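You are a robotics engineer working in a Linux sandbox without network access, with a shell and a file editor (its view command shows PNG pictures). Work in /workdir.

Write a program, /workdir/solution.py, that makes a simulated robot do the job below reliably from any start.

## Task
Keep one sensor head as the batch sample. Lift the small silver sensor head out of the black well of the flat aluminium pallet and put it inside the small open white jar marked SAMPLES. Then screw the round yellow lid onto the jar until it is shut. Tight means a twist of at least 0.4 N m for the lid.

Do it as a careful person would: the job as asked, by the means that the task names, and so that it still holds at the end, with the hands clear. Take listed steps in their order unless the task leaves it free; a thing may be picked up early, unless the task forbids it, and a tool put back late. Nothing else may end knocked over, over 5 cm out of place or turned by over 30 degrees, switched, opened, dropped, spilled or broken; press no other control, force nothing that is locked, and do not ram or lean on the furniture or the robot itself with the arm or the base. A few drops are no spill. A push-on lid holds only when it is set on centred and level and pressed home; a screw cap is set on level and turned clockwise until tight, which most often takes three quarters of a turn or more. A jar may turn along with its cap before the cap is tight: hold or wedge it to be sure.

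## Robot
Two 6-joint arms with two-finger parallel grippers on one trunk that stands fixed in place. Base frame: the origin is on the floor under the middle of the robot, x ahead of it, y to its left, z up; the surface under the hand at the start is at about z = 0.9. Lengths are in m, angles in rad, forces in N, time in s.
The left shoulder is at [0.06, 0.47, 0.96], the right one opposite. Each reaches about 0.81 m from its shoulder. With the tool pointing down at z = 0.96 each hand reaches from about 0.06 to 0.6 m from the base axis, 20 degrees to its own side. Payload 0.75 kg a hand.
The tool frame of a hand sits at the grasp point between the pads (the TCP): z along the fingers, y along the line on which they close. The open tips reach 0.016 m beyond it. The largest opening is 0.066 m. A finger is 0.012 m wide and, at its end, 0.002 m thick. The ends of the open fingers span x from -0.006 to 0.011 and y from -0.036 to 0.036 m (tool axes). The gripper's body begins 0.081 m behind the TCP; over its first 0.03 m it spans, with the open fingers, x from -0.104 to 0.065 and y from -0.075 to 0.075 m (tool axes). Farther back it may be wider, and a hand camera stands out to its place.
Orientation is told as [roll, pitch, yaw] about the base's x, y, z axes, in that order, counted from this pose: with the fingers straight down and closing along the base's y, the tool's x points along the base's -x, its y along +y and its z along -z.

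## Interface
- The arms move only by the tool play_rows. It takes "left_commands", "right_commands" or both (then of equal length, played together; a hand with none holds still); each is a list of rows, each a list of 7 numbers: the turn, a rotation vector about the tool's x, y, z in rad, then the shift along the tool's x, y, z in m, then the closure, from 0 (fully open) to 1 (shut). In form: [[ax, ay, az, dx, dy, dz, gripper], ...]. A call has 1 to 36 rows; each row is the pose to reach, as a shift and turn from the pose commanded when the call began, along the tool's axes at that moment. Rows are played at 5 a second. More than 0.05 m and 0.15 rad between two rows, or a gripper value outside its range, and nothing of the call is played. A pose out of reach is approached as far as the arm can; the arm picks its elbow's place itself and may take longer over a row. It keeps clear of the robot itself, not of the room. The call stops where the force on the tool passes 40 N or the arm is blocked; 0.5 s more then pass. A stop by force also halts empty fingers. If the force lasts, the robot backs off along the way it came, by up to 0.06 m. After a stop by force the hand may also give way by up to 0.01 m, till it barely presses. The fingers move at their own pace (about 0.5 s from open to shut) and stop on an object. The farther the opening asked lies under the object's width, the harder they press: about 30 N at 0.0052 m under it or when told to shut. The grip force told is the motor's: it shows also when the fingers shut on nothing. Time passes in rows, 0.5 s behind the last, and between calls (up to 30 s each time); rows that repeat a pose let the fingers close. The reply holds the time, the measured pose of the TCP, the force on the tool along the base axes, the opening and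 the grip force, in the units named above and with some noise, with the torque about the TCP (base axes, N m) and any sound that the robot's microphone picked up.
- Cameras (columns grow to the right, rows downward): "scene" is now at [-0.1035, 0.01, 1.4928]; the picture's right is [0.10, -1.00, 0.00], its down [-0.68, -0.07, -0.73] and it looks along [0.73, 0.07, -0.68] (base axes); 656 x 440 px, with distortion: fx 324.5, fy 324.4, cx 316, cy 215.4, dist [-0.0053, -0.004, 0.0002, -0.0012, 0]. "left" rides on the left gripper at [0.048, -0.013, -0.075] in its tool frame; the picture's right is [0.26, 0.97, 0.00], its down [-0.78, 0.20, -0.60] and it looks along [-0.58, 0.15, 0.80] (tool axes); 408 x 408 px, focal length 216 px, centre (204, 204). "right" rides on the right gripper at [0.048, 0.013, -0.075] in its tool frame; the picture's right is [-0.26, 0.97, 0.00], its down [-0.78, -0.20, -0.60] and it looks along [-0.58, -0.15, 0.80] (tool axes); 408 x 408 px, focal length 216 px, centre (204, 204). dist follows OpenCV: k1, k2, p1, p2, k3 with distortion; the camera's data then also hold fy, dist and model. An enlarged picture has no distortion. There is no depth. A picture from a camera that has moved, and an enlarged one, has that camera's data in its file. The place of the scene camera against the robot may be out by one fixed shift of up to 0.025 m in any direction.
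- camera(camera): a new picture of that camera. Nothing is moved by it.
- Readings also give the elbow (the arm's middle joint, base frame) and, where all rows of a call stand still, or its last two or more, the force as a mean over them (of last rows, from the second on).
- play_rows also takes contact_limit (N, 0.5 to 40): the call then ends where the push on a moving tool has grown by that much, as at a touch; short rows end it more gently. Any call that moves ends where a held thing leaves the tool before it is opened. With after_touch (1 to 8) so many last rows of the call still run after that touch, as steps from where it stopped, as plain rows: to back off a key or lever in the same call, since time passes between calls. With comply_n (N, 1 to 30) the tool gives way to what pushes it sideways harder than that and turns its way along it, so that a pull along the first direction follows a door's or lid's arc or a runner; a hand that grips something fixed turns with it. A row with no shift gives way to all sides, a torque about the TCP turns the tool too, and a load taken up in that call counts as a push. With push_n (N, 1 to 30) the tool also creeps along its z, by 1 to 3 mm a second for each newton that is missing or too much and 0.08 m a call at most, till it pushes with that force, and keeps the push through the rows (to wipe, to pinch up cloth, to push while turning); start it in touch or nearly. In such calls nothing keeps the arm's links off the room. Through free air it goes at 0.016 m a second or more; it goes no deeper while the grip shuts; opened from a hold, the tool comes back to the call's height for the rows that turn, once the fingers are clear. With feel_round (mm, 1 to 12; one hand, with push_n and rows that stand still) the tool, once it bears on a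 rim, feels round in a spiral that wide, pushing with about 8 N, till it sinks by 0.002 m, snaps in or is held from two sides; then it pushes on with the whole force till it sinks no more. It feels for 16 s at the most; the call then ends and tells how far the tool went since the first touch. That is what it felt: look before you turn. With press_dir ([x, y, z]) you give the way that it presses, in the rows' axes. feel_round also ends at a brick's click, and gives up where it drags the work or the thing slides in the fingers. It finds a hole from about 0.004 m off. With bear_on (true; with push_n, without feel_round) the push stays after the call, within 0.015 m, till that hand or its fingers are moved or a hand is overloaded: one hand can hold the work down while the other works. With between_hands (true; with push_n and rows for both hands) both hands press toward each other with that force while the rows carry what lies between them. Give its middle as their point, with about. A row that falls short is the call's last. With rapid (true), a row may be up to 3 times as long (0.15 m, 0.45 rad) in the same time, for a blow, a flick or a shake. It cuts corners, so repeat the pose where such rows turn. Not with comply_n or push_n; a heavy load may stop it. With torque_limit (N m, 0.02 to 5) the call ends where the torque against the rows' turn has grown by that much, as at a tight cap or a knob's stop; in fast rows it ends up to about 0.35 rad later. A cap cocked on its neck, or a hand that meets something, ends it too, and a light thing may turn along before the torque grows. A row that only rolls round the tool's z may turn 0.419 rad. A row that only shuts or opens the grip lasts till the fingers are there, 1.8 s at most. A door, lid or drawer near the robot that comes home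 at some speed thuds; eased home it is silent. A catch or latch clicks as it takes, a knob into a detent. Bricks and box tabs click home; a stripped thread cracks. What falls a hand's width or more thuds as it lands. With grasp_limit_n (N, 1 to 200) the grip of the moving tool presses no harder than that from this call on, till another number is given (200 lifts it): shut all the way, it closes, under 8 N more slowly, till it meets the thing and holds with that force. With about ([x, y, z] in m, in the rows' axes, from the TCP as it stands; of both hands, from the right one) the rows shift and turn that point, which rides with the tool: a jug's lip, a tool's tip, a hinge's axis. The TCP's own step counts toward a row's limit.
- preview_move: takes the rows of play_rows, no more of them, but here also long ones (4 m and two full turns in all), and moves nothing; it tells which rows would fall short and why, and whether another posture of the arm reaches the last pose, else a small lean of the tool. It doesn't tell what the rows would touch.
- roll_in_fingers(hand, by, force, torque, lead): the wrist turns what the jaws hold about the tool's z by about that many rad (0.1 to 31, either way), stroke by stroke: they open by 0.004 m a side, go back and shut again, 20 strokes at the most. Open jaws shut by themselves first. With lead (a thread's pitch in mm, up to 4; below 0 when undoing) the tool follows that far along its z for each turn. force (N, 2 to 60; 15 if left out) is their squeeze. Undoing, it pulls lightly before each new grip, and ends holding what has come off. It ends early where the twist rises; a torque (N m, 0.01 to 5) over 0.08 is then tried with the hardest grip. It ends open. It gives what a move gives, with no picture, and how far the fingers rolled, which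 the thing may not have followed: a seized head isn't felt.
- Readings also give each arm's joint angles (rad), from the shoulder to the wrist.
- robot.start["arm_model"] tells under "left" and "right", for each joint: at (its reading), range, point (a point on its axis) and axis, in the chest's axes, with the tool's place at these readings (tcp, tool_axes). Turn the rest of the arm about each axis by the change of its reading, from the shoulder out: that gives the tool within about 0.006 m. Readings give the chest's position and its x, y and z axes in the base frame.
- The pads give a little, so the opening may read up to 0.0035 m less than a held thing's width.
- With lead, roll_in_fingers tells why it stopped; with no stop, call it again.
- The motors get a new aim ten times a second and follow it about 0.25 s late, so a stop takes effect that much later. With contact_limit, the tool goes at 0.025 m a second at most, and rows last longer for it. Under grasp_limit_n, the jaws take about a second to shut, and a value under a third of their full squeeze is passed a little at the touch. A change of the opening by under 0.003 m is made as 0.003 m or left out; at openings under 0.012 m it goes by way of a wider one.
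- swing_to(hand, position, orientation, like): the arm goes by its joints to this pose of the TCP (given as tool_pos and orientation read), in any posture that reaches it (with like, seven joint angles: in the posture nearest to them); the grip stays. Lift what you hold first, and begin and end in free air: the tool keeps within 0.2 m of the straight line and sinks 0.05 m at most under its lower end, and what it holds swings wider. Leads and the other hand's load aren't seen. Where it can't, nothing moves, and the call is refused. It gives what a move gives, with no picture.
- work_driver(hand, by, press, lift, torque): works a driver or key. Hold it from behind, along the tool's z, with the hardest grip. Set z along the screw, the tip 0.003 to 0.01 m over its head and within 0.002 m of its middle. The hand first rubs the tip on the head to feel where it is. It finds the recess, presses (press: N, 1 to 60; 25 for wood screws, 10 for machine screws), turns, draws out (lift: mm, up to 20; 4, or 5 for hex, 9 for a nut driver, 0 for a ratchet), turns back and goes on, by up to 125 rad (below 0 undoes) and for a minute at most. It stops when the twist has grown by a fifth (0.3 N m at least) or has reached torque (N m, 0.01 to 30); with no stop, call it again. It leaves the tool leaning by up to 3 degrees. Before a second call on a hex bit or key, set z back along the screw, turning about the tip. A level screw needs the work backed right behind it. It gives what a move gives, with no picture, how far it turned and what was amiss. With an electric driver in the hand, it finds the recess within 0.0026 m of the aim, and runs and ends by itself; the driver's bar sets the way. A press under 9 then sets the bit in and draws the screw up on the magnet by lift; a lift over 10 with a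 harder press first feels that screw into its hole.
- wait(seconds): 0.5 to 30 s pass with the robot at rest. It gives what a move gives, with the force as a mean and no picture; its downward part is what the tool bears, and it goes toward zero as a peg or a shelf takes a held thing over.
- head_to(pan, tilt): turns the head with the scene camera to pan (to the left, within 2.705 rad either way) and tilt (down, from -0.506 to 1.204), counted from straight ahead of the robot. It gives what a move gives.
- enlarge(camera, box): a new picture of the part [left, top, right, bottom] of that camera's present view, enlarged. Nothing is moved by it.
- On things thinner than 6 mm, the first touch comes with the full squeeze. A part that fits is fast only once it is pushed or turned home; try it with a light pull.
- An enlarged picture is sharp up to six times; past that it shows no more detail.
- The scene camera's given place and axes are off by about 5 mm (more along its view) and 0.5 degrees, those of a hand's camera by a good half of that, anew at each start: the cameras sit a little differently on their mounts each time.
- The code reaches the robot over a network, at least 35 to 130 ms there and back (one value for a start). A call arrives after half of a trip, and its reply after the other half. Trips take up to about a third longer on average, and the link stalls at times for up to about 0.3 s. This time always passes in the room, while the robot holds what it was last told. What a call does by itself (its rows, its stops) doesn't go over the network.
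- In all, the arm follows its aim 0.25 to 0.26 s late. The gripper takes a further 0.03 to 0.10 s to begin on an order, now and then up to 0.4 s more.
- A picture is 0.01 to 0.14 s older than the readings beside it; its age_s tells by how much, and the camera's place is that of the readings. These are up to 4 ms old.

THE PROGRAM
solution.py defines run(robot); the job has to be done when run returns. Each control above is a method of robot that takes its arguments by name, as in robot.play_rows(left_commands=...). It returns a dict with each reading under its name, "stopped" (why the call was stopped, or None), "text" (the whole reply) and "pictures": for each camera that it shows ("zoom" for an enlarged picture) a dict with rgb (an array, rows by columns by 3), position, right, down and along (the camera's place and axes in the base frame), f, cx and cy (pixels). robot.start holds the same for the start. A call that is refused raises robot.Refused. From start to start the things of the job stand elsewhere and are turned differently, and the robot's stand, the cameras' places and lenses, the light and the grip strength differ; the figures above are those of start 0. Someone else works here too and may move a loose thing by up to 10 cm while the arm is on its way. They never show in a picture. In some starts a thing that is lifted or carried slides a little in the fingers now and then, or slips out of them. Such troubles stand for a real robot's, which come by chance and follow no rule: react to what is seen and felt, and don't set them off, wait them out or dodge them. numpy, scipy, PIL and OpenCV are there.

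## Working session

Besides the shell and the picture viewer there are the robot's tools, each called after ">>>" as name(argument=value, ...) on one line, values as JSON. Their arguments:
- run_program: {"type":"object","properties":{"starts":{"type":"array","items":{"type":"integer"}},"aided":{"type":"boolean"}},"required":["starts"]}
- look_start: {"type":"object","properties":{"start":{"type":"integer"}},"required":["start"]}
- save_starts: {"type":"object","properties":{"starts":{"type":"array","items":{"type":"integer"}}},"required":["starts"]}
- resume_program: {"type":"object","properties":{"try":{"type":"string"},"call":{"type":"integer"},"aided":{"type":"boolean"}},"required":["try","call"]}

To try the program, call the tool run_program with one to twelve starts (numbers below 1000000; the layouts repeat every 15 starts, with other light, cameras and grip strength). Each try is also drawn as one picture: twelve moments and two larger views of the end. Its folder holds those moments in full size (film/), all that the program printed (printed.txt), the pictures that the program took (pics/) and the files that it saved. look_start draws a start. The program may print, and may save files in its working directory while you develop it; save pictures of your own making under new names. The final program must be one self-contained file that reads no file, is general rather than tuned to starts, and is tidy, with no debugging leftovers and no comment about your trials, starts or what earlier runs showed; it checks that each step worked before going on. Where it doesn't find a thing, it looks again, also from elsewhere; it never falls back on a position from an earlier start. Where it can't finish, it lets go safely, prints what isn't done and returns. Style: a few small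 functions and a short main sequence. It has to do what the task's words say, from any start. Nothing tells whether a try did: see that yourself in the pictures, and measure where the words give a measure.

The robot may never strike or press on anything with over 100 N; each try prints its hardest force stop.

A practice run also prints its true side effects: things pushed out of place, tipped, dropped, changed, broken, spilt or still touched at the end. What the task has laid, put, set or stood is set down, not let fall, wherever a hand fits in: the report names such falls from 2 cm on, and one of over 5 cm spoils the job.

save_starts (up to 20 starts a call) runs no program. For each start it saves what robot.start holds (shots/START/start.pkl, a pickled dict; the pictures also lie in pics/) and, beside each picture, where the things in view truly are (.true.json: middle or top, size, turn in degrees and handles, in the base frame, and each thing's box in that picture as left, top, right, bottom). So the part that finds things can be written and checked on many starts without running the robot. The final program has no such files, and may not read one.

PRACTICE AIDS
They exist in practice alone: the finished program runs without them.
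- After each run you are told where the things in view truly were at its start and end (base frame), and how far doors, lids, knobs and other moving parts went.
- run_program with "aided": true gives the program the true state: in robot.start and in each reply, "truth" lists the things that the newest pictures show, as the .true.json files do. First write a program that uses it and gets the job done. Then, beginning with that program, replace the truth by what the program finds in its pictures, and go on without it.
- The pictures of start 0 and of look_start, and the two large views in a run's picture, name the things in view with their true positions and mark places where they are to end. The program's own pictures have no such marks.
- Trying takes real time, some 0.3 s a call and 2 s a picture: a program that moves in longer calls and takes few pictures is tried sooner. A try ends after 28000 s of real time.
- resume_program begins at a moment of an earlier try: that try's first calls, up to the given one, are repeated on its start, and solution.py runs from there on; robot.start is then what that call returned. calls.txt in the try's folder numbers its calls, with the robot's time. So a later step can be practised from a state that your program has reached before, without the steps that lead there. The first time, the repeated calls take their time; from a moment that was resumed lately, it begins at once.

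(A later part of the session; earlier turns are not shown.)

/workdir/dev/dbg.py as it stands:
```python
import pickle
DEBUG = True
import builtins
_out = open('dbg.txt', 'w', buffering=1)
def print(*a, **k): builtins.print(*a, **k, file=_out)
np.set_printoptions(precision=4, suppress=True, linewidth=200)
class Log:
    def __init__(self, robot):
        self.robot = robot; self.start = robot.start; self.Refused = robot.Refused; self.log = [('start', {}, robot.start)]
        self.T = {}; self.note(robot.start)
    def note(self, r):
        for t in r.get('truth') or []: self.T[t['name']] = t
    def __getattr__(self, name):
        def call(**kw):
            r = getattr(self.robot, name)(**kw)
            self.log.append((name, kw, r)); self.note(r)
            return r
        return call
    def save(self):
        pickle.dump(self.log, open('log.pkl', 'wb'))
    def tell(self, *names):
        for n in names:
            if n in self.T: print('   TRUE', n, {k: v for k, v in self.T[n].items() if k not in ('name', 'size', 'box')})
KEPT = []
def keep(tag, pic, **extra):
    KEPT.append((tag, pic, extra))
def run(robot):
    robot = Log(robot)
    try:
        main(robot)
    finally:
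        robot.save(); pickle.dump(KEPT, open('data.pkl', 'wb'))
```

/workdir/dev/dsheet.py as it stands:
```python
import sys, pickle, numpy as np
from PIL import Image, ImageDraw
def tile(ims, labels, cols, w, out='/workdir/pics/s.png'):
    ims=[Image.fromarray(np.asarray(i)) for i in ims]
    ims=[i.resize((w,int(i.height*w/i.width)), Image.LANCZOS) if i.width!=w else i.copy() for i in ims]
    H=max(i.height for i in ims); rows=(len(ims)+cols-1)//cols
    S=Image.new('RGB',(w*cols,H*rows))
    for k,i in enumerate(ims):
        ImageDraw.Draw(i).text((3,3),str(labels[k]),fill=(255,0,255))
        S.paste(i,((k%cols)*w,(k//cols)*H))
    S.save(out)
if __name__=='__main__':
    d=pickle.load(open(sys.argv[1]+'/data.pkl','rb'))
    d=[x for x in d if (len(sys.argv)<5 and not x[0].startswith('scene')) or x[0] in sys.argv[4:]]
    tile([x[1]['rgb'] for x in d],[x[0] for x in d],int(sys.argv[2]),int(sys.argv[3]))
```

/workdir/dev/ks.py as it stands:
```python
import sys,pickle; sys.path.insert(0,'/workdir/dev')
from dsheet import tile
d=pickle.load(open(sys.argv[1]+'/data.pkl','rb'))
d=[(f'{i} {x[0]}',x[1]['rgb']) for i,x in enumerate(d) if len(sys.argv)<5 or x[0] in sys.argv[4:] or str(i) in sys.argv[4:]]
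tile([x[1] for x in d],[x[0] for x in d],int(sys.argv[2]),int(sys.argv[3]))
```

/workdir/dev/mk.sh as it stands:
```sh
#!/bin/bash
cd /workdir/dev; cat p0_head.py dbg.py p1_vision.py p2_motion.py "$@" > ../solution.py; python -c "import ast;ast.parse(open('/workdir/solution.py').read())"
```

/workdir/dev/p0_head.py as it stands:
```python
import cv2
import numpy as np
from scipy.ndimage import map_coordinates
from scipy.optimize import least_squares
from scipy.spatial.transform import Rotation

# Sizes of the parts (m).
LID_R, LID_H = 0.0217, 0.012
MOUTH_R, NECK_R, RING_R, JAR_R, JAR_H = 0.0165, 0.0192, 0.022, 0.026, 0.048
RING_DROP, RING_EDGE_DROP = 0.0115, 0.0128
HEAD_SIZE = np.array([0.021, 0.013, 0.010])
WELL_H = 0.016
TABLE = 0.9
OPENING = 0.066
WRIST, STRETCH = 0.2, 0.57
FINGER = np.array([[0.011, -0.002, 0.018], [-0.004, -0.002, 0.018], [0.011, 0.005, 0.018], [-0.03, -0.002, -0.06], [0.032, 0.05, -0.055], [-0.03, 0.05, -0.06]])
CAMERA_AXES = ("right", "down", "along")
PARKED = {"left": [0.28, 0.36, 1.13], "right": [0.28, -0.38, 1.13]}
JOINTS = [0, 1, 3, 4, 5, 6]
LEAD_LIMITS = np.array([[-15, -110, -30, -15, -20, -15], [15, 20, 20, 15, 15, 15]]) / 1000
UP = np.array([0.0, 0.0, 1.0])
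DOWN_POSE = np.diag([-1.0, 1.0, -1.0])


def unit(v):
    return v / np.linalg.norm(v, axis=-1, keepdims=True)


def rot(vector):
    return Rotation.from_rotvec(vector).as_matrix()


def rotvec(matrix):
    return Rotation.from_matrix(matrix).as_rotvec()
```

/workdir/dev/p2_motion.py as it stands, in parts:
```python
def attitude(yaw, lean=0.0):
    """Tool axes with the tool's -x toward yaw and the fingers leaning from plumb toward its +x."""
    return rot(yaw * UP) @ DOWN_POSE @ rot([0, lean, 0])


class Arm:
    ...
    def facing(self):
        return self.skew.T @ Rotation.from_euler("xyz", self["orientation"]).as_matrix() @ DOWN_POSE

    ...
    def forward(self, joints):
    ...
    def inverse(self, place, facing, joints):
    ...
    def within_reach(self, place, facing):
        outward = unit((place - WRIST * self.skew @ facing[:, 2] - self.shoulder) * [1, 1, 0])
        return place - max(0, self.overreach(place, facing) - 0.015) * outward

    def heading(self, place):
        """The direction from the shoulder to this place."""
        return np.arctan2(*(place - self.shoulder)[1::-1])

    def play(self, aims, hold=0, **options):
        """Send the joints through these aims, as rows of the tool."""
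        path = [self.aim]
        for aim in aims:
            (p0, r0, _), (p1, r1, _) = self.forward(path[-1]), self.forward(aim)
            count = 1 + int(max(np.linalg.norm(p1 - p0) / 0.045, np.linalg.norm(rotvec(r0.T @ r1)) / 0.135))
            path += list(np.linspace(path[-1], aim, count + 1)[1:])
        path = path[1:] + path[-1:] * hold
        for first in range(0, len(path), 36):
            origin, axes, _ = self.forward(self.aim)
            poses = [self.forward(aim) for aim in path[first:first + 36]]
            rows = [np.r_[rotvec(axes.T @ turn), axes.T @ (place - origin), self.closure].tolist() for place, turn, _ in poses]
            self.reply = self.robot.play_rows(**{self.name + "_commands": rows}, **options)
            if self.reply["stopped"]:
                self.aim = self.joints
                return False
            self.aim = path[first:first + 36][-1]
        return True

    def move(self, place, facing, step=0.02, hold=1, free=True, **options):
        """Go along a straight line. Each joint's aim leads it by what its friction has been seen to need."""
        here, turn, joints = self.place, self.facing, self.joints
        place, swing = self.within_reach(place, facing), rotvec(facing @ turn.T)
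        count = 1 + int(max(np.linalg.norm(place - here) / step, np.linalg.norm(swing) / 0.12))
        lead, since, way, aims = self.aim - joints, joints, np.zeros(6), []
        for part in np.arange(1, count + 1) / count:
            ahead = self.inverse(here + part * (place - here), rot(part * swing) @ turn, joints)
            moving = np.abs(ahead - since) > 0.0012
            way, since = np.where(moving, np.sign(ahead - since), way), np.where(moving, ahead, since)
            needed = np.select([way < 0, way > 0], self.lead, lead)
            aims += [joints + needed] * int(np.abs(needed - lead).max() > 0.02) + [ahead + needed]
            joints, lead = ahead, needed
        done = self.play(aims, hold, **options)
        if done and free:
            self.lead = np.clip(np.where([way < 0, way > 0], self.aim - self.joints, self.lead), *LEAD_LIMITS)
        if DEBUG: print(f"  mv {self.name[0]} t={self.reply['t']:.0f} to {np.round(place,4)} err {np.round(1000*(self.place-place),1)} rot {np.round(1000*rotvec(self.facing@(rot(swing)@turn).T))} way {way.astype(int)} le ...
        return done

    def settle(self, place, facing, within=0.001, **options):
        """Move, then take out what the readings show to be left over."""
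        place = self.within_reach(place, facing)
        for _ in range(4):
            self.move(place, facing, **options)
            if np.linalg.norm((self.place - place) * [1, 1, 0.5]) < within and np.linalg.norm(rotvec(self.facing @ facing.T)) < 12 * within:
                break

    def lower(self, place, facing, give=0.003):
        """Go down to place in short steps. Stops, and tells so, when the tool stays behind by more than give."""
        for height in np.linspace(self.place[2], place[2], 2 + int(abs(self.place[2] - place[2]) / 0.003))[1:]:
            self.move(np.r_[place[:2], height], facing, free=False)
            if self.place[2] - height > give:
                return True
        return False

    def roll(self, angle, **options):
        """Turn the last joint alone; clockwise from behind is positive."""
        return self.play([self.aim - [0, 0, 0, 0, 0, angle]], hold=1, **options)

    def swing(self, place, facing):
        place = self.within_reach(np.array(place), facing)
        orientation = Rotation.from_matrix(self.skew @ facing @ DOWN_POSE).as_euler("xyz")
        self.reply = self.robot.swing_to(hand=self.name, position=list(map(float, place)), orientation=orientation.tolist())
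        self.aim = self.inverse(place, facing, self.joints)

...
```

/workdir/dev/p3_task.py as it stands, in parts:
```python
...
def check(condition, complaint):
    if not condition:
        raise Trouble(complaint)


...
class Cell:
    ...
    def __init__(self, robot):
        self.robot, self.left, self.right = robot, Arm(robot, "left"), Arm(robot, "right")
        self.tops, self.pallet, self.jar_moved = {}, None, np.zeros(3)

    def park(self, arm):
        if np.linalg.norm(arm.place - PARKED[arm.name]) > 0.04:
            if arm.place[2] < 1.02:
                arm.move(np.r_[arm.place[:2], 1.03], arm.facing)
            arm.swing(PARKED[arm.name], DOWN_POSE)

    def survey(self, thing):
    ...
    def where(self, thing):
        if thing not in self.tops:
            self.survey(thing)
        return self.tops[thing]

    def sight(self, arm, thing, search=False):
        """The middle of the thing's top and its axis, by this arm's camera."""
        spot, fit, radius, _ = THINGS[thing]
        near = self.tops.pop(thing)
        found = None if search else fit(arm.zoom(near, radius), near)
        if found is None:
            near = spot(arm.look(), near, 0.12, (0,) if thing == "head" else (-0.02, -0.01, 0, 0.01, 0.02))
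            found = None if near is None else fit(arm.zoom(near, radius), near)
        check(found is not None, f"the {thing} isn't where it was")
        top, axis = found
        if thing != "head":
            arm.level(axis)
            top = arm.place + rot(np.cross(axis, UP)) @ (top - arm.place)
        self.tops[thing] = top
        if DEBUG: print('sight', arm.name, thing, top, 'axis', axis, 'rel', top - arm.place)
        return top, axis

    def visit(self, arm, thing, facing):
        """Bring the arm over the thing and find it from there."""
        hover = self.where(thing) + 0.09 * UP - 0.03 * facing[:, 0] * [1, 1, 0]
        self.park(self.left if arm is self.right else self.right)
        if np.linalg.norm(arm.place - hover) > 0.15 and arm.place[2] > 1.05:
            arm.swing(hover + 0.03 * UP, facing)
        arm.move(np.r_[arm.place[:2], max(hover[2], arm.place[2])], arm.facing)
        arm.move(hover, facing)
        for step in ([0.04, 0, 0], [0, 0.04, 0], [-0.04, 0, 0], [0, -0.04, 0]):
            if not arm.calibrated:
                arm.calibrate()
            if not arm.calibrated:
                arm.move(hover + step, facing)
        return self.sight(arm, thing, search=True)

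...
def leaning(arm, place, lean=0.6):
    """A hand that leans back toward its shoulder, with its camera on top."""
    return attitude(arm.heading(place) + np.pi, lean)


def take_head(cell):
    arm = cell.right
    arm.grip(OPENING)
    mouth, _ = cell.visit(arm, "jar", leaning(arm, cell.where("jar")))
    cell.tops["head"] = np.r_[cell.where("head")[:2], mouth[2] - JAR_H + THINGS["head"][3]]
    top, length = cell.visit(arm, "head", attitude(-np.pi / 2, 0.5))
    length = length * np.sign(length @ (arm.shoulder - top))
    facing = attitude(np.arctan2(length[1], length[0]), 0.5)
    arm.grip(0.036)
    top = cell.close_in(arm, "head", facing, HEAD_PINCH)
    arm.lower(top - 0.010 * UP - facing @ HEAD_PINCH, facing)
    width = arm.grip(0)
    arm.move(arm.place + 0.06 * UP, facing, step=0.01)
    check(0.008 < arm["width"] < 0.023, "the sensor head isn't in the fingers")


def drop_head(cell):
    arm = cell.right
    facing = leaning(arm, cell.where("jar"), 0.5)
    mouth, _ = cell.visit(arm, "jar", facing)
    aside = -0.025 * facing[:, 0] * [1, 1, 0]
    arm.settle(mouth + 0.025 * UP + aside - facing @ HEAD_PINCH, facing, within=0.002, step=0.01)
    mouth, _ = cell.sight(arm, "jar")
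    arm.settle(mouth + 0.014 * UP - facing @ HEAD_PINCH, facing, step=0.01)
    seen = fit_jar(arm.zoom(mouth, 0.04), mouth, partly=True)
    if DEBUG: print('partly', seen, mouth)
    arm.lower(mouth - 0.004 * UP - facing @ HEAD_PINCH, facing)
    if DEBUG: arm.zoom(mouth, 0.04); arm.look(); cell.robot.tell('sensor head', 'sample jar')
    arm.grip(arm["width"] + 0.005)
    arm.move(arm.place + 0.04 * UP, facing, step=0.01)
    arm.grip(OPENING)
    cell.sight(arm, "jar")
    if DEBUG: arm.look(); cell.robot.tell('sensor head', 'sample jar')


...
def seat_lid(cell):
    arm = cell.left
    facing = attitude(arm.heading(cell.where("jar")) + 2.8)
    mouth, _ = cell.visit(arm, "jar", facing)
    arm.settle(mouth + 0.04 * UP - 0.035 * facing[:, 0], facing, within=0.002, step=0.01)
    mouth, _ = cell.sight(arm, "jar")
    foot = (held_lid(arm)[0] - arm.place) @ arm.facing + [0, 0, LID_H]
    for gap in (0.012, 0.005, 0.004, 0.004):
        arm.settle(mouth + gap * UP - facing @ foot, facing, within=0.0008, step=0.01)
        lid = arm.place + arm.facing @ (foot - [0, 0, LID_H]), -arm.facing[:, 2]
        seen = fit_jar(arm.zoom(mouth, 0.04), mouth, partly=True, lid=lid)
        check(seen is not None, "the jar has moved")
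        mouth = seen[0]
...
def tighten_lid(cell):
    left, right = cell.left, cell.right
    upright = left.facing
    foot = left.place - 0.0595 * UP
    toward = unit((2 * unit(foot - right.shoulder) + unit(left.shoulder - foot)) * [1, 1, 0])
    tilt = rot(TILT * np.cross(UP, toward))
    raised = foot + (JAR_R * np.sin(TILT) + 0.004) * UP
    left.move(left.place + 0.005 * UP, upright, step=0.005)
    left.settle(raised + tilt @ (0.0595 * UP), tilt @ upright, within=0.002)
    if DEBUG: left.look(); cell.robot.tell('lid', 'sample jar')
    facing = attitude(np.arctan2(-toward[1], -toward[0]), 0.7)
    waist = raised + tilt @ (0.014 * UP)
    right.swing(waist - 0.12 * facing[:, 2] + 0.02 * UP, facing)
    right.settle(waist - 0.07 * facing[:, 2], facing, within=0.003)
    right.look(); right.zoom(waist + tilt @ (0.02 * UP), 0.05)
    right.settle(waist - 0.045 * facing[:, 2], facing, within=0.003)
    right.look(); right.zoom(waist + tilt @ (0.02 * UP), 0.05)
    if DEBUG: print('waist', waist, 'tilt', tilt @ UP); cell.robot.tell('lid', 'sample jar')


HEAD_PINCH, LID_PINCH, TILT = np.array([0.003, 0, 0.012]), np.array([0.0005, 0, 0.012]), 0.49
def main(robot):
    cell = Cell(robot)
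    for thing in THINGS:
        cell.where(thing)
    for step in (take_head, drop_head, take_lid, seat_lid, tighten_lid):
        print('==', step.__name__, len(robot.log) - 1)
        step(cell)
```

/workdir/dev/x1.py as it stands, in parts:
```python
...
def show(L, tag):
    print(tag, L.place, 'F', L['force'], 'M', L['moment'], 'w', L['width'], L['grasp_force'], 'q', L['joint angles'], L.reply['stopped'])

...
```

```bash
cd /workdir; python - <<'EOF'
s=open('dev/p2_motion.py').read()
a=s.index("    def move(self"); b=s.index("    def settle(")
s=s[:a]+'''    def move(self, place, facing, step=0.03, free=True):
        """Go along a straight line. Each joint's aim leads it by what its friction has been seen to need."""
        here, joints, place = self.place, self.joints, self.within_reach(place, facing)
        start, goal = joints, self.inverse(place, facing, joints)
        goal[5] = np.clip((goal[5] + np.pi) % (2 * np.pi) - np.pi, -3, 3)
        count = 1 + int(max(np.linalg.norm(place - here) / step, np.abs(goal - start).max() / 0.11))
        lead, since, way, aims = self.aim - joints, joints, np.zeros(6), []
        for part in np.arange(1, count + 1) / count:
            between = start + part * (goal - start)
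            ahead = self.inverse(here + part * (place - here), self.skew.T @ self.forward(between)[1], between)
            moving = np.abs(ahead - since) > 0.0012
            way, since = np.where(moving, np.sign(ahead - since), way), np.where(moving, ahead, since)
            needed = np.select([way < 0, way > 0], self.lead, lead)
            aims += [joints + needed] * int(np.abs(needed - lead).max() > 0.02) + [ahead + needed]
            joints, lead = ahead, needed
        self.play(aims, hold=1)
        if free:
            self.lead = np.clip(np.where([way < 0, way > 0], self.aim - self.joints, self.lead), *LEAD_LIMITS)
        if DEBUG: print(f"  mv {self.name[0]} t={self.reply['t']:.0f} to {np.round(place,4)} err {np.round(1000*(self.place-place),1)} rot {np.round(1000*rotvec(self.facing@facing.T))} way {way.astype(int)} lead {np.round(1000*(self.aim-self.joints)).astype(int)} el {self.joints[2]:.2f} Fz {self['force'][2]} w {self['width']}")

'''+s[b:]
s=s.replace('''            if self.reply["stopped"]:
                self.aim = self.joints
                return False
            self.aim = path[first:first + 36][-1]
        return True
''','''            self.aim = self.joints if self.reply["stopped"] else path[first:first + 36][-1]
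            check(not self.reply["stopped"], self.reply["stopped"])
''')
s=s.replace("return self.play([self.aim - [0, 0, 0, 0, 0, angle]]","self.play([self.aim - [0, 0, 0, 0, 0, angle]]")
open('dev/p2_motion.py','w').write(s)
s=open('dev/p3_task.py').read()
s=s.replace("            arm.swing(PARKED[arm.name], DOWN_POSE)\n","            arm.move(np.array(PARKED[arm.name]), DOWN_POSE, step=0.04)\n")
s=s.replace("""        self.tops, self.pallet, self.jar_moved = {}, None, np.zeros(3)
""","""        self.tops, self.pallet, self.jar_moved = {}, None, np.zeros(3)
        for arm in (self.left, self.right):
            arm.swing(PARKED[arm.name], DOWN_POSE)
""")
s=s.replace("""        if np.linalg.norm(arm.place - hover) > 0.15 and arm.place[2] > 1.05:
            arm.swing(hover + 0.03 * UP, facing)
        arm.move(np.r_[arm.place[:2], max(hover[2], arm.place[2])], arm.facing)
""","""        if arm.place[2] < hover[2] - 0.02:
            arm.move(np.r_[arm.place[:2], hover[2]], arm.facing)
""")
s=s.replace("return attitude(arm.heading(place) + np.pi, lean)","return attitude(arm.heading(place) + np.pi + (0.35 if arm.name == \"right\" else -0.35), lean)")
s=s.replace("""    toward = unit((2 * unit(foot - right.shoulder) + unit(left.shoulder - foot)) * [1, 1, 0])
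""","""    facing = leaning(right, foot, 0.7)
    toward = unit(facing[:, 2] * [1, 1, 0])
""").replace("    facing = attitude(np.arctan2(-toward[1], -toward[0]), 0.7)\n","").replace("right.swing(waist","right.move(waist")
open('dev/p3_task.py','w').write(s)
EOF
dev/mk.sh p3_task.py
```

```text
(no output)
```

>>> run_program(starts=[7], aided=true)

```text
start 7: the program crashed; ended at 24 s after 28 calls; force stops 0; side effects: none; picture: runs/013_start7/film.png
truly, at the start (base frame, m): sensor head middle [0.47, -0.09, 0.921], turned -90.0 degrees; sample jar middle [0.329, 0.076, 0.924], turned 95.0 degrees; lid middle [0.41, 0.15, 0.906], turned -90.0 degrees; conveyor pallet middle [0.47, -0.09, 0.912], turned -90.0 degrees; red emergency stop button middle [0.548, 0.295, 0.965], slid to 0.0 (shut 0.0, open 0.006); top right drawer middle [0.427, -0.018, 0.748], slid to 0.0 (shut 0.0, open 0.36); main switch middle [0.607, 0.285, 0.954], turned to 90.0 degrees (shut 0.0, open 90.0); blue reset button middle [0.553, 0.375, 0.95], slid to -0.0 (shut 0.0, open 0.003)
truly, at the end (base frame, m): sensor head middle [0.479, -0.119, 0.921], turned -87.0 degrees; sample jar middle [0.329, 0.076, 0.924], turned 95.0 degrees; conveyor pallet middle [0.47, -0.09, 0.912], turned -90.0 degrees; top right drawer middle [0.427, -0.018, 0.748], slid to 0.0 (shut 0.0, open 0.36); lid middle [0.41, 0.15, 0.906], turned -90.0 degrees; purple start button middle [0.72, 0.04, 1.015], slid to -0.0 (shut 0.0, open 0.003); curing drawer middle [0.71, 0.085, 0.927], slid to 0.0 (shut 0.0, open 0.115); red emergency stop button middle [0.548, 0.295, 0.965], slid to 0.0 (shut 0.0, open 0.006); blue reset button middle [0.553, 0.375, 0.95], slid to -0.0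 (shut 0.0, open 0.003); black camera button middle [0.553, 0.425, 0.95], slid to -0.0 (shut 0.0, open 0.003); cure time dial middle [0.72, 0.13, 1.019], turned to 0.0 degrees (shut 0.0, open 110.0); bench scale middle [0.8, -0.18, 0.909], turned -90.0 degrees; white gauge button middle [0.553, 0.475, 0.95], slid to -0.0 (shut 0.0, open 0.003); conveyor switch middle [0.607, 0.345, 0.954], turned to 0.0 degrees (shut 0.0, open 70.0); transfer switch middle [0.607, 0.405, 0.954], turned to 0.0 degrees (shut 0.0, open 70.0); main switch middle [0.607, 0.285, 0.954], turned to 90.0 degrees (shut 0.0, open 90.0)
truly, parts that move: red emergency stop button slides from 0 (shut) to 6 (open) mm: 0 at the start, 0 to 0 on the way, 0 at the end; top right drawer slides from 0 (shut) to 360 (open) mm: 0 at the start, 0 to 0 on the way, 0 at the end; main switch turns from 0 (shut) to 90 (open) degrees: 90 at the start, 90 to 90 on the way, 90 at the end; blue reset button slides from 0 (shut) to 3 (open) mm: -0 at the start, -0 to -0 on the way, -0 at the end; black camera button slides from 0 (shut) to 3 (open) mm: -0 at the start, -0 to -0 on the way, -0 at the end; white gauge button slides from 0 (shut) to 3 (open) mm: -0 at the start, -0 to -0 on the way, -0 at the end; green glue button slides from 0 (shut) to 3 (open) mm: -0 at the start, -0 to -0 on the way, -0 at the end; conveyor switch turns from 0 (shut) to 70 (open) degrees: 0 at the start, 0 to 0 on the way, 0 at the end
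Traceback (most recent call last):
  File "solution.py", line 66, in run
    main(robot)
    ~~~~^^^^^^^
  File "solution.py", line 713, in main
    step(cell)
    ~~~~^^^^^^
  File "solution.py", line 605, in take_head
    top = cell.close_in(arm, "head", facing, HEAD_PINCH)
  File "solution.py", line 584, in close_in
    before, top = top, self.sight(arm, thing)[0]
                       ~~~~~~~~~~^^^^^^^^^^^^
  File "solution.py", line 556, in sight
    check(found is not None, f"the {thing} isn't where it was")
    ~~~~~^^^^^^^^^^^^^^^^^^^^^^^^^^^^^^^^^^^^^^^^^^^^^^^^^^^^^^
  File "solution.py", line 504, in check
    raise Trouble(complaint)
<run_path>.Trouble: the head isn't where it was
```

```bash
cd /workdir; d=$(ls -d runs/* | tail -1); cat $d/dbg.txt | sed 's/  */ /g; s/\[ /[/g; s/ \]/]/g' | cut -c1-170 | head -130
```

```text
lid score 0.8621454
survey lid [0.41 0.139 0.912]
jar score 1.0
survey jar [0.332 0.066 0.948]
head score 0.9488411
survey head [0.468 -0.098 0.926]
== take_head 11
 mv r t=14 to [0.3291 0.0414 1.038] err [-1.5 -0.5 -10.2] rot [-20. 12. 6.] way [1 1 -1 1 -1 1] lead [3 -8 -12 2 -10 8] el 1.19 Fz -5.0 w 0.066
camera shift None
 mv r t=15 to [0.3691 0.0414 1.038] err [-0.2 -1.6 -1.1] rot [-3. 0. 1.] way [-1 1 -1 1 1 -1] lead [-3 -3 -22 2 6 -1] el 1.05 Fz -7.5 w 0.066
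camera shift [-0.0005 0.0001 -0.0001]
jar score 0.84224516
jar shares [1. 0.4 0.59]
sight right jar [0.3289 0.0789 0.9522] axis [0.0048 -0.0402 0.9992] rel [-0.04 0.0391 -0.0847]
 mv r t=19 to [0.468 -0.1243 1.0202] err [-1.9 -1.2 -5.5] rot [-9. 11. -2.] way [-1 1 1 1 1 -1] lead [-4 -5 -7 5 7 -2] el 1.23 Fz 4.1 w 0.066
head score 1.0286369
20.61561416264177 14.013363662665833
sight right head [0.4725 -0.0893 0.9302] axis [0.0149 0.9999 0.] rel [0.0064 0.0362 -0.0845]
 mv r t=22 to [0.4724 -0.0977 0.9793] err [2.7 1.5 3.2] rot [8. -7. -3.] way [1 1 -1 1 -1 1] lead [4 -7 -9 3 -8 6] el 1.21 Fz -3.1 w 0.036
 mv r t=23 to [0.4724 -0.0977 0.9793] err [0.6 0.8 5.1] rot [-1. -13. 6.] way [0 -1 1 -1 1 -1] lead [1 -46 3 5 3 -4] el 1.21 Fz 0.2 w 0.036
13.799998909235 4.399999976158142
head score 0.20585918
```

```bash
cd /workdir; d=$(ls -d runs/* | tail -1); python dev/ks.py $d 5 272 look zoom
```

```text
(no output)
```

View /workdir/pics/s.png

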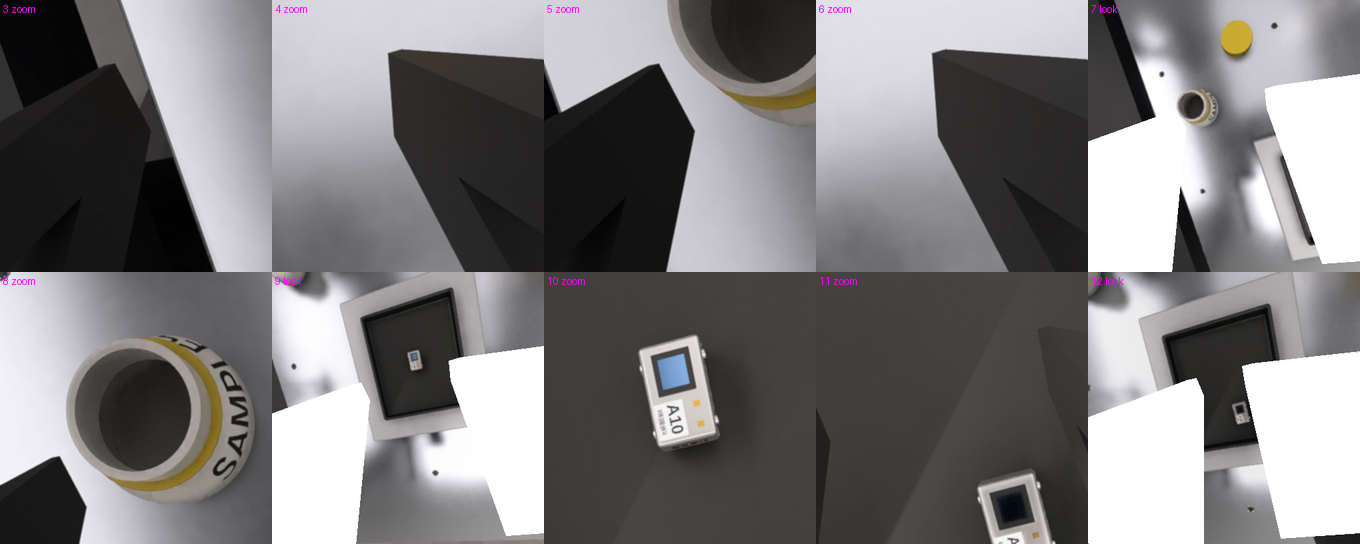

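```bash
cd /workdir; python - <<'EOF'
s=open('dev/p3_task.py').read()
s=s.replace("        near = self.tops.pop(thing)\n","        near = self.tops.pop(thing) if search else self.tops[thing]\n")
s=s.replace("""        print('==', step.__name__, len(robot.log) - 1)
        step(cell)
""","""        for attempt in range(3):
            print('==', step.__name__, len(robot.log) - 1)
            try:
                step(cell)
                break
            except Trouble as trouble:
                print('TROUBLE', trouble)
        else:
            return
""")
open('dev/p3_task.py','w').write(s)
EOF
cat > dev/show.sh <<'EOF'
#!/bin/bash
# show.sh run [grep -v pattern]
cat /workdir/$1/dbg.txt | sed 's/  */ /g; s/\[ /[/g; s/ \]/]/g' | cut -c1-170
EOF
chmod +x dev/show.sh; dev/mk.sh p3_task.py
```

```text
(no output)
```

>>> run_program(starts=[7], aided=true)

```text
start 7: the program ran to its end; ended at 67 s after 57 calls; force stops 0; side effects: part is still touched; picture: runs/014_start7/film.png
truly, at the start (base frame, m): sensor head middle [0.47, -0.09, 0.921], turned -90.0 degrees; sample jar middle [0.329, 0.076, 0.924], turned 95.0 degrees; lid middle [0.41, 0.15, 0.906], turned -90.0 degrees; conveyor pallet middle [0.47, -0.09, 0.912], turned -90.0 degrees; red emergency stop button middle [0.548, 0.295, 0.965], slid to 0.0 (shut 0.0, open 0.006); top right drawer middle [0.427, -0.018, 0.748], slid to 0.0 (shut 0.0, open 0.36); main switch middle [0.607, 0.285, 0.954], turned to 90.0 degrees (shut 0.0, open 90.0); blue reset button middle [0.553, 0.375, 0.95], slid to -0.0 (shut 0.0, open 0.003)
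truly, at the end (base frame, m): sensor head middle [0.332, 0.05, 1.014], turned -96.0 degrees; sample jar middle [0.329, 0.076, 0.924], turned 95.0 degrees; lid middle [0.41, 0.15, 0.906], turned -90.0 degrees; conveyor pallet middle [0.468, -0.09, 0.912], turned -90.0 degrees; barrel end cap middle [0.325, 0.043, 0.738], turned -90.0 degrees; glue barrel middle [0.384, 0.043, 0.737], turned -90.0 degrees; barrel end cap middle [0.325, -0.027, 0.738], turned -90.0 degrees; barrel end cap middle [0.325, 0.113, 0.738], turned -90.0 degrees; glue barrel middle [0.384, -0.027, 0.737], turned -90.0 degrees; top right drawer middle [0.427, -0.018, 0.748], slid to 0.0 (shut 0.0, open 0.36); glue barrel middle [0.384, 0.113, 0.737], turned -90.0 degrees; red emergency stop button middle [0.548, 0.295, 0.965], slid to 0.0 (shut 0.0, open 0.006); blue reset button middle [0.553, 0.375, 0.95], slid to -0.0 (shut 0.0, open 0.003); barrel end cap middle [0.325, 0.183, 0.738], turned -90.0 degrees; glue barrel middle [0.384, 0.183, 0.737], turned -90.0 degrees; black camera button middle [0.553, 0.425, 0.95], slid to -0.0 (shut 0.0, open 0.003)
truly, parts that move: red emergency stop button slides from 0 (shut) to 6 (open) mm: 0 at the start, 0 to 0 on the way, 0 at the end; top right drawer slides from 0 (shut) to 360 (open) mm: 0 at the start, 0 to 0 on the way, 0 at the end; main switch turns from 0 (shut) to 90 (open) degrees: 90 at the start, 90 to 90 on the way, 90 at the end; blue reset button slides from 0 (shut) to 3 (open) mm: -0 at the start, -0 to -0 on the way, -0 at the end; black camera button slides from 0 (shut) to 3 (open) mm: -0 at the start, -0 to -0 on the way, -0 at the end; white gauge button slides from 0 (shut) to 3 (open) mm: -0 at the start, -0 to -0 on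 the way, -0 at the end; green glue button slides from 0 (shut) to 3 (open) mm: -0 at the start, -0 to -0 on the way, -0 at the end; conveyor switch turns from 0 (shut) to 70 (open) degrees: 0 at the start, 0 to 0 on the way, 0 at the end
```

```bash
cd /workdir; d=$(ls -d runs/* | tail -1); dev/show.sh $d | sed 's/ way \[[^]]*\]//' | tail -n +14
```

```text
jar score 0.65903115
jar shares [1. 0. 0.77]
sight right jar [0.3279 0.0791 0.9531] axis [0.009 -0.0345 0.9994] rel [-0.0016 -0.0015 -0.0848]
 mv r t=21 to [0.468 -0.1243 1.0211] err [2.1 -0.2 1.1] rot [2. -0. -3.] lead [0 -8 -10 3 -1 0] el 1.19 Fz -5.9 w 0.066
head score 1.0249186
20.624242916035687 13.819094020507631
sight right head [0.473 -0.0893 0.9311] axis [0.0147 0.9999 0.] rel [0.0029 0.0352 -0.0911]
 mv r t=24 to [0.4729 -0.0977 0.9802] err [-0.3 -1.1 -1.5] rot [-0. 4. 1.] lead [3 -9 2 -1 -6 7] el 1.21 Fz 6.0 w 0.036
20.46248912672056 14.010248169168905
sight right head [0.4723 -0.0886 0.9311] axis [0.0147 0.9999 0.] rel [-0.0003 0.0102 -0.0476]
 mv r t=26 to [0.4722 -0.0969 0.9542] err [0.6 -0.6 0.5] rot [-1. -2. -4.] lead [4 -8 2 3 -4 -5] el 1.27 Fz 6.7 w 0.036
20.38579123870147 13.813386428216331
sight right head [0.4719 -0.0887 0.9311] axis [0.0149 0.9999 0.] rel [-0.0009 0.0088 -0.0236]
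 mv r t=27 to [0.4718 -0.0971 0.952] err [-0.3 0.4 -0.8] rot [-3. -3. 3.] lead [1 -8 1 7 -2 -4] el 1.28 Fz 5.2 w 0.036
 mv r t=28 to [0.4718 -0.0971 0.9493] err [-0.6 0.1 -0.5] rot [-4. -3. 8.] lead [-2 -8 2 6 -6 1] el 1.28 Fz 6.6 w 0.036
 mv r t=29 to [0.4718 -0.0971 0.9465] err [-0.6 -0.4 0.1] rot [-3. 2. -1.] lead [-1 -6 1 6 -6 3] el 1.29 Fz 5.8 w 0.036
 mv r t=30 to [0.4718 -0.0971 0.9438] err [-0.9 -0.7 -0.1] rot [-3. 0. -1.] lead [-2 -4 -3 6 -3 -7] el 1.30 Fz 5.8 w 0.036
 mv r t=31 to [0.4718 -0.0971 0.9411] err [0.8 0.2 -0.4] rot [2. -5. 2.] lead [-2 -8 -4 2 1 1] el 1.30 Fz 4.6 w 0.036
 mv r t=32 to [0.4718 -0.0971 0.9384] err [-0.2 -0.5 -0.2] rot [-0. -1. 0.] lead [-1 -6 -1 3 -3 3] el 1.31 Fz 5.5 w 0.036
 mv r t=33 to [0.4718 -0.0971 0.9357] err [0.3 -0.3 -0.6] rot [-0. -3. 1.] lead [-1 -7 -1 3 0 -1] el 1.31 Fz 6.3 w 0.036
 mv r t=34 to [0.4718 -0.0971 0.9329] err [0.7 -0.1 1.8] rot [3. -4. -1.] lead [0 -5 3 2 -3 -1] el 1.31 Fz 8.4 w 0.0357
 mv r t=35 to [0.4718 -0.0971 0.9302] err [1.3 0.1 4.7] rot [8. -8. -1.] lead [2 -1 3 -1 -2 -2] el 1.32 Fz 11.6 w 0.0355
 mv r t=38 to [0.4748 -0.0975 0.9945] err [-0.6 0.1 2.2] rot [2. -6. -0.] lead [-2 -43 -14 3 3 6] el 1.17 Fz -7.7 w 0.0118
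== drop_head 42
 mv r t=40 to [0.4742 -0.0974 1.0431] err [1. -0.8 1.] rot [0. -0. -5.] lead [0 -8 -10 4 1 2] el 1.01 Fz -8.9 w 0.0118
 mv r t=43 to [0.3251 0.0529 1.0431] err [-0.6 1.2 2.1] rot [1. 1. 6.] lead [3 -13 5 1 -15 5] el 1.00 Fz -6.4 w 0.0118
jar score 0.09343861
TROUBLE the jar isn't where it was
== drop_head 45
 mv r t=48 to [0.28 -0.38 1.13] err [-3.1 -2.1 4.1] rot [12. -18. 1.] lead [6 -21 1 -5 4 3] el 1.72 Fz 4.7 w 0.0118
jar score 1.0
survey jar [0.332 0.066 0.948]
 mv r t=55 to [0.3289 0.0399 1.038] err [-0.3 -2.2 -1.7] rot [-3. -3. 0.] lead [3 -5 -17 5 -6 8] el 1.12 Fz -6.0 w 0.0117
jar score 0.21028665
TROUBLE the jar isn't where it was
== drop_head 51
 mv r t=60 to [0.28 -0.38 1.13] err [-0.9 2. 1.] rot [-2. -4. -0.] lead [-5 -20 -14 -2 4 -9] el 1.71 Fz -7.8 w 0.0117
jar score 1.0
survey jar [0.332 0.067 0.948]
 mv r t=67 to [0.3289 0.0409 1.038] err [0. -0.7 -0.6] rot [-1. 4. 1.] lead [5 -5 -17 2 -8 11] el 1.10 Fz -5.0 w 0.0117
jar score 0.25487658
TROUBLE the jar isn't where it was
```

```bash
cd /workdir; python - <<'EOF'
s=open('dev/p3_task.py').read()
s=s.replace("hover = self.where(thing) + 0.09 * UP - 0.03 * facing[:, 0] * [1, 1, 0]","hover = self.where(thing) - facing @ [0.035, 0, 0.1]")
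s=s.replace("""    aside = -0.025 * facing[:, 0] * [1, 1, 0]
    arm.settle(mouth + 0.025 * UP + aside - facing @ HEAD_PINCH, facing, within=0.002, step=0.01)
""","""    arm.settle(mouth - facing @ [0.035, 0, 0.05], facing, within=0.003, step=0.01)
""")
s=s.replace("arm.settle(mouth + 0.04 * UP - 0.035 * facing[:, 0], facing, within=0.002, step=0.01)","arm.settle(mouth - facing @ [0.035, 0, 0.05], facing, within=0.003, step=0.01)")
s=s.replace("""    arm.lower(top - 0.010 * UP - facing @ HEAD_PINCH, facing)
""","""    arm.settle(top + 0.001 * UP - facing @ HEAD_PINCH, facing, step=0.005)
    arm.lower(top - 0.009 * UP - facing @ HEAD_PINCH, facing, give=0.0015)
""")
open('dev/p3_task.py','w').write(s)
EOF
dev/mk.sh p3_task.py
```

```text
(no output)
```

>>> run_program(starts=[7], aided=true)

```text
start 7: the program ran to its end; ended at 128 s after 115 calls; force stops 0; side effects: sample jar was pushed out of place; sample jar/cap is still touched; picture: runs/015_start7/film.png
truly, at the start (base frame, m): sensor head middle [0.47, -0.09, 0.921], turned -90.0 degrees; sample jar middle [0.329, 0.076, 0.924], turned 95.0 degrees; lid middle [0.41, 0.15, 0.906], turned -90.0 degrees; conveyor pallet middle [0.47, -0.09, 0.912], turned -90.0 degrees; red emergency stop button middle [0.548, 0.295, 0.965], slid to 0.0 (shut 0.0, open 0.006); top right drawer middle [0.427, -0.018, 0.748], slid to 0.0 (shut 0.0, open 0.36); main switch middle [0.607, 0.285, 0.954], turned to 90.0 degrees (shut 0.0, open 90.0); blue reset button middle [0.553, 0.375, 0.95], slid to -0.0 (shut 0.0, open 0.003)
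truly, at the end (base frame, m): sample jar middle [0.341, 0.089, 0.938], turned 70.0 degrees; lid middle [0.341, 0.099, 0.957], turned 75.0 degrees; conveyor pallet middle [0.47, -0.09, 0.912], turned -90.0 degrees; top right drawer middle [0.427, -0.018, 0.748], slid to 0.0 (shut 0.0, open 0.36); curing drawer middle [0.71, 0.085, 0.927], slid to 0.0 (shut 0.0, open 0.115); middle right drawer middle [0.42, -0.018, 0.583], slid to 0.0 (shut 0.0, open 0.36); cure time dial middle [0.72, 0.13, 1.019], turned to 0.0 degrees (shut 0.0, open 110.0); purple start button middle [0.72, 0.04, 1.015], slid to -0.0 (shut 0.0, open 0.003)
truly, parts that move: red emergency stop button slides from 0 (shut) to 6 (open) mm: 0 at the start, 0 to 0 on the way, 0 at the end; top right drawer slides from 0 (shut) to 360 (open) mm: 0 at the start, 0 to 0 on the way, 0 at the end; main switch turns from 0 (shut) to 90 (open) degrees: 90 at the start, 90 to 90 on the way, 90 at the end; blue reset button slides from 0 (shut) to 3 (open) mm: -0 at the start, -0 to -0 on the way, -0 at the end; black camera button slides from 0 (shut) to 3 (open) mm: -0 at the start, -0 to -0 on the way, -0 at the end; white gauge button slides from 0 (shut) to 3 (open) mm: -0 at the start, -0 to -0 on the way, -0 at the end; green glue button slides from 0 (shut) to 3 (open) mm: -0 at the start, -0 to -0 on the way, -0 at the end; conveyor switch turns from 0 (shut) to 70 (open) degrees: 0 at the start, 0 to 0 on the way, 0 at the end
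```

```bash
cd /workdir; d=$(ls -d runs/* | tail -1); dev/show.sh $d | sed 's/ way \[[^]]*\]//; s/ rot .* el / el /' | sed -n '/== drop_head/,$p'
```

```text
== drop_head 39
 mv r t=38 to [0.4759 -0.0943 1.0225] err [-0.6 -0.6 0.8] el 1.09 Fz -8.3 w 0.0117
 mv r t=41 to [0.3217 0.0006 1.0225] err [1.8 2.1 6.5] el 1.36 Fz 4.2 w 0.0117
jar score 0.9692942
jar shares [1. 0.41 0.57]
sight right jar [0.3288 0.0787 0.9517] axis [0.0039 -0.0046 1.] rel [0.0053 0.076 -0.0773]
 mv r t=44 to [0.323 0.0243 0.9788] err [-0.2 -0.8 -1.5] el 1.38 Fz 2.3 w 0.0117
jar shares [1. 0.38 0.52]
sight right jar [0.3287 0.0789 0.9521] axis [-0.0003 0.0016 1.] rel [0.0059 0.0554 -0.0252]
 mv r t=45 to [0.3278 0.0706 0.9752] err [0.3 0. -0.6] el 1.12 Fz -4.1 w 0.0117
jar shares [0.33 0. 0.18]
partly (array([0.3274, 0.0789, 0.9577]), array([0., 0., 1.])) [0.3287 0.0789 0.9521]
 mv r t=47 to [0.3278 0.0706 0.9717] err [-0.5 1. 3.7] el 1.12 Fz 1.3 w 0.0117
 TRUE sensor head {'centre': [0.329, 0.076, 0.956], 'yaw': -95.0, 'tilt': 1, 'foot_top_z': [0.951, 0.962]}
 TRUE sample jar {'centre': [0.329, 0.076, 0.924], 'yaw': 95.0, 'tilt': 0, 'foot_top_z': [0.9, 0.948]}
 mv r t=50 to [0.3268 0.0723 1.0144] err [0.3 0.4 -3.9] el 1.01 Fz -8.8 w 0.0166
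jar shares [1. 0. 0.62]
sight right jar [0.3278 0.0795 0.9526] axis [0.0075 0.0059 1.] rel [0.0005 0.0063 -0.0599]
 TRUE sensor head {'centre': [0.329, 0.076, 0.909], 'yaw': -96.0, 'tilt': 0, 'foot_top_z': [0.904, 0.914]}
 TRUE sample jar {'centre': [0.329, 0.076, 0.924], 'yaw': 95.0, 'tilt': 0, 'foot_top_z': [0.9, 0.948]}
== take_lid 55
 mv r t=54 to [0.3273 0.0732 1.03] err [-0.7 -0.7 0.7] el 0.95 Fz -8.3 w 0.0655
 mv r t=59 to [0.28 -0.38 1.13] err [-4.1 -0.3 8.2] el 1.71 Fz -7.7 w 0.0655
 mv l t=62 to [0.4384 0.1595 1.012] err [-0.8 0.3 -6.6] el 1.06 Fz -8.2 w 0.066
camera shift [-0.0017 -0. -0.0015]
lid score 0.9880127
sight left lid [0.4131 0.1547 0.9119] axis [-0.0007 -0.0433 0.9991] rel [-0.0245 -0.0051 -0.0935]
 mv l t=65 to [0.4135 0.155 0.9639] err [-1.4 -0.4 0.7] el 1.27 Fz 3.0 w 0.066
sight left lid [0.4129 0.1535 0.9116] axis [-0.0082 -0.009 0.9999] rel [0.0008 -0.0011 -0.053]
 mv l t=66 to [0.4133 0.1538 0.9376] err [-0.2 -0.3 1.7] el 1.33 Fz 6.7 w 0.066
sight left lid [0.4127 0.1532 0.9115] axis [-0.0036 -0.0031 1.] rel [-0.0004 -0.0003 -0.0278]
 mv l t=68 to [0.4131 0.1534 0.9185] err [0.6 1. -0.1] el 1.37 Fz 5.3 w 0.066
 mv l t=69 to [0.4131 0.1534 0.9185] err [-0.4 -0.1 -1.8] el 1.37 Fz -2.5 w 0.066
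 mv l t=73 to [0.4129 0.1531 0.9872] err [-0.7 0.3 -2.1] el 1.21 Fz -9.0 w 0.0423
== seat_lid 71
 mv l t=75 to [0.4122 0.1534 1.0526] err [-0.9 0. 1.] el 0.97 Fz -9.4 w 0.0423
 mv l t=79 to [0.3188 0.1133 1.0526] err [-1.4 -1.7 1.6] el 1.17 Fz 0.1 w 0.0423
jar score 1.0
jar shares [1. 0. 0.97]
sight left jar [0.3334 0.0788 0.9478] axis [-0.005 -0.001 1.] rel [0.016 -0.0328 -0.1064]
 mv l t=82 to [0.3244 0.1126 0.9978] err [0.9 1.1 -1.3] el 1.34 Fz 6.9 w 0.0421
jar shares [1. 0. 0.56]
sight left jar [0.3333 0.0794 0.9482] axis [0.0058 -0.0011 1.] rel [0.008 -0.0343 -0.0483]
held shares [np.float64(0.4666666666666667), np.float64(0.2777777777777778)]
held [0.0007 0.0001 0.0049] [-0.0023 0.0043 -1.]
 mv l t=83 to [0.3332 0.0801 0.9771] err [1.8 -0.2 0.4] el 1.20 Fz -5.9 w 0.0421
 mv l t=85 to [0.3332 0.0801 0.9771] err [-0.2 -0. 0.3] el 1.20 Fz 3.3 w 0.0421
jar shares [0. 0.29 0.39]
off [-0.0011 -0.0001 0.0246]
 mv l t=86 to [0.3341 0.0802 0.9698] err [-1.1 0.3 0.6] el 1.23 Fz 5.7 w 0.0421
 mv l t=87 to [0.3341 0.0802 0.9698] err [-0.8 0.7 -1.] el 1.23 Fz -2.2 w 0.0421
 mv l t=88 to [0.3341 0.0802 0.9698] err [0.5 0. -0.8] el 1.22 Fz -2.6 w 0.0421
jar shares [0. 0. 0.32]
off [0.001 -0.0001 0.0171]
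 mv l t=89 to [0.3336 0.0803 0.9679] err [-0.4 -0.9 1.1] el 1.22 Fz -2.6 w 0.0421
 mv l t=90 to [0.3336 0.0803 0.9679] err [-0.1 -0.2 -1.] el 1.24 Fz 3.1 w 0.0421
jar shares [0. 0. 0.32]
off [-0.0002 -0.0001 0.0154]
 mv l t=92 to [0.3337 0.0802 0.9642] err [0.3 -0.2 -0.6] el 1.24 Fz 6.4 w 0.0421
 mv l t=93 to [0.3337 0.0802 0.9614] err [1.5 0.8 1.6] el 1.24 Fz 2.0 w 0.0421
 mv l t=94 to [0.3337 0.0802 0.9587] err [1.3 1.2 -0.4] el 1.25 Fz 12.2 w 0.0421
 mv l t=95 to [0.3337 0.0802 0.956] err [1.2 0.8 2.2] el 1.26 Fz 4.1 w 0.0421
 mv l t=96 to [0.3337 0.0802 0.9533] err [1.4 0.7 4.8] el 1.26 Fz 16.3 w 0.0421
 mv l t=97 to [0.3337 0.0802 0.9505] err [1.4 0.3 7.5] el 1.26 Fz 19.1 w 0.0421
sunk 0.00551538795719464
 TRUE lid {'centre': [0.33, 0.076, 0.948], 'yaw': -23.0, 'tilt': 1, 'foot_top_z': [0.942, 0.955]}
 TRUE sample jar {'centre': [0.331, 0.076, 0.924], 'yaw': 95.0, 'tilt': 1, 'foot_top_z': [0.899, 0.948]}
 TRUE lid {'centre': [0.33, 0.075, 0.947], 'yaw': -154.0, 'tilt': 1, 'foot_top_z': [0.94, 0.954]}
 TRUE sample jar {'centre': [0.33, 0.075, 0.924], 'yaw': 84.0, 'tilt': 1, 'foot_top_z': [0.899, 0.949]}
 mv l t=103 to [0.335 0.079 0.9578] err [0.6 -0.7 -0.7] el 1.25 Fz 2.8 w 0.0421
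 mv l t=111 to [0.3357 0.0773 0.948] err [0.3 -0.2 4.7] el 1.25 Fz 13.0 w 0.0418
 TRUE lid {'centre': [0.332, 0.072, 0.946], 'yaw': 75.0, 'tilt': 0, 'foot_top_z': [0.94, 0.952]}
 TRUE sample jar {'centre': [0.332, 0.072, 0.924], 'yaw': 71.0, 'tilt': 0, 'foot_top_z': [0.9, 0.948]}
== tighten_lid 104
 mv l t=117 to [0.3362 0.0768 0.9564] err [0.6 -1.3 0.3] el 1.24 Fz -9.2 w 0.0418
 mv l t=119 to [0.3395 0.1046 0.9606] err [-0.3 1. 4.3] el 1.71 Fz 0.3 w 0.0418
 mv l t=120 to [0.3395 0.1046 0.9606] err [1.3 -0.1 -0.7] el 1.71 Fz 6.0 w 0.0418
 TRUE lid {'centre': [0.341, 0.099, 0.959], 'yaw': 74.0, 'tilt': 28, 'foot_top_z': [0.942, 0.977]}
 TRUE sample jar {'centre': [0.341, 0.088, 0.94], 'yaw': 70.0, 'tilt': 28, 'foot_top_z': [0.904, 0.976]}
 mv r t=125 to [0.3279 0.0066 1.0323] err [-0.1 -0.1 -0.1] el 1.50 Fz -3.8 w 0.0655
 mv r t=126 to [0.3317 0.0386 0.974] err [0.7 0.8 -0.7] el 1.49 Fz 1.5 w 0.0655
 mv r t=128 to [0.3336 0.0546 0.9549] err [-0.3 -0.7 -1.5] el 1.46 Fz 0.0 w 0.0655
waist [0.337 0.0833 0.9205] tilt [0.0551 0.4674 0.8823]
 TRUE lid {'centre': [0.341, 0.099, 0.957], 'yaw': 75.0, 'tilt': 28, 'foot_top_z': [0.94, 0.975]}
 TRUE sample jar {'centre': [0.341, 0.089, 0.938], 'yaw': 70.0, 'tilt': 28, 'foot_top_z': [0.902, 0.974]}
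```

```bash
cd /workdir; d=$(ls -d runs/* | tail -1); python - <<'EOF'
import pickle,glob,sys
sys.path.insert(0,'dev')
from dsheet import tile
d=pickle.load(open(sorted(glob.glob('runs/*'))[-1]+'/data.pkl','rb'))
idx=[i for i,x in enumerate(d) if x[0]=='zoom' and x[2]['arm']=='right']
sel=idx[-6:]+[len(d)-4,len(d)-2]
tile([d[i][1]['rgb'] for i in sel],sel,4,340)
EOF
```

```text
(no output)
```

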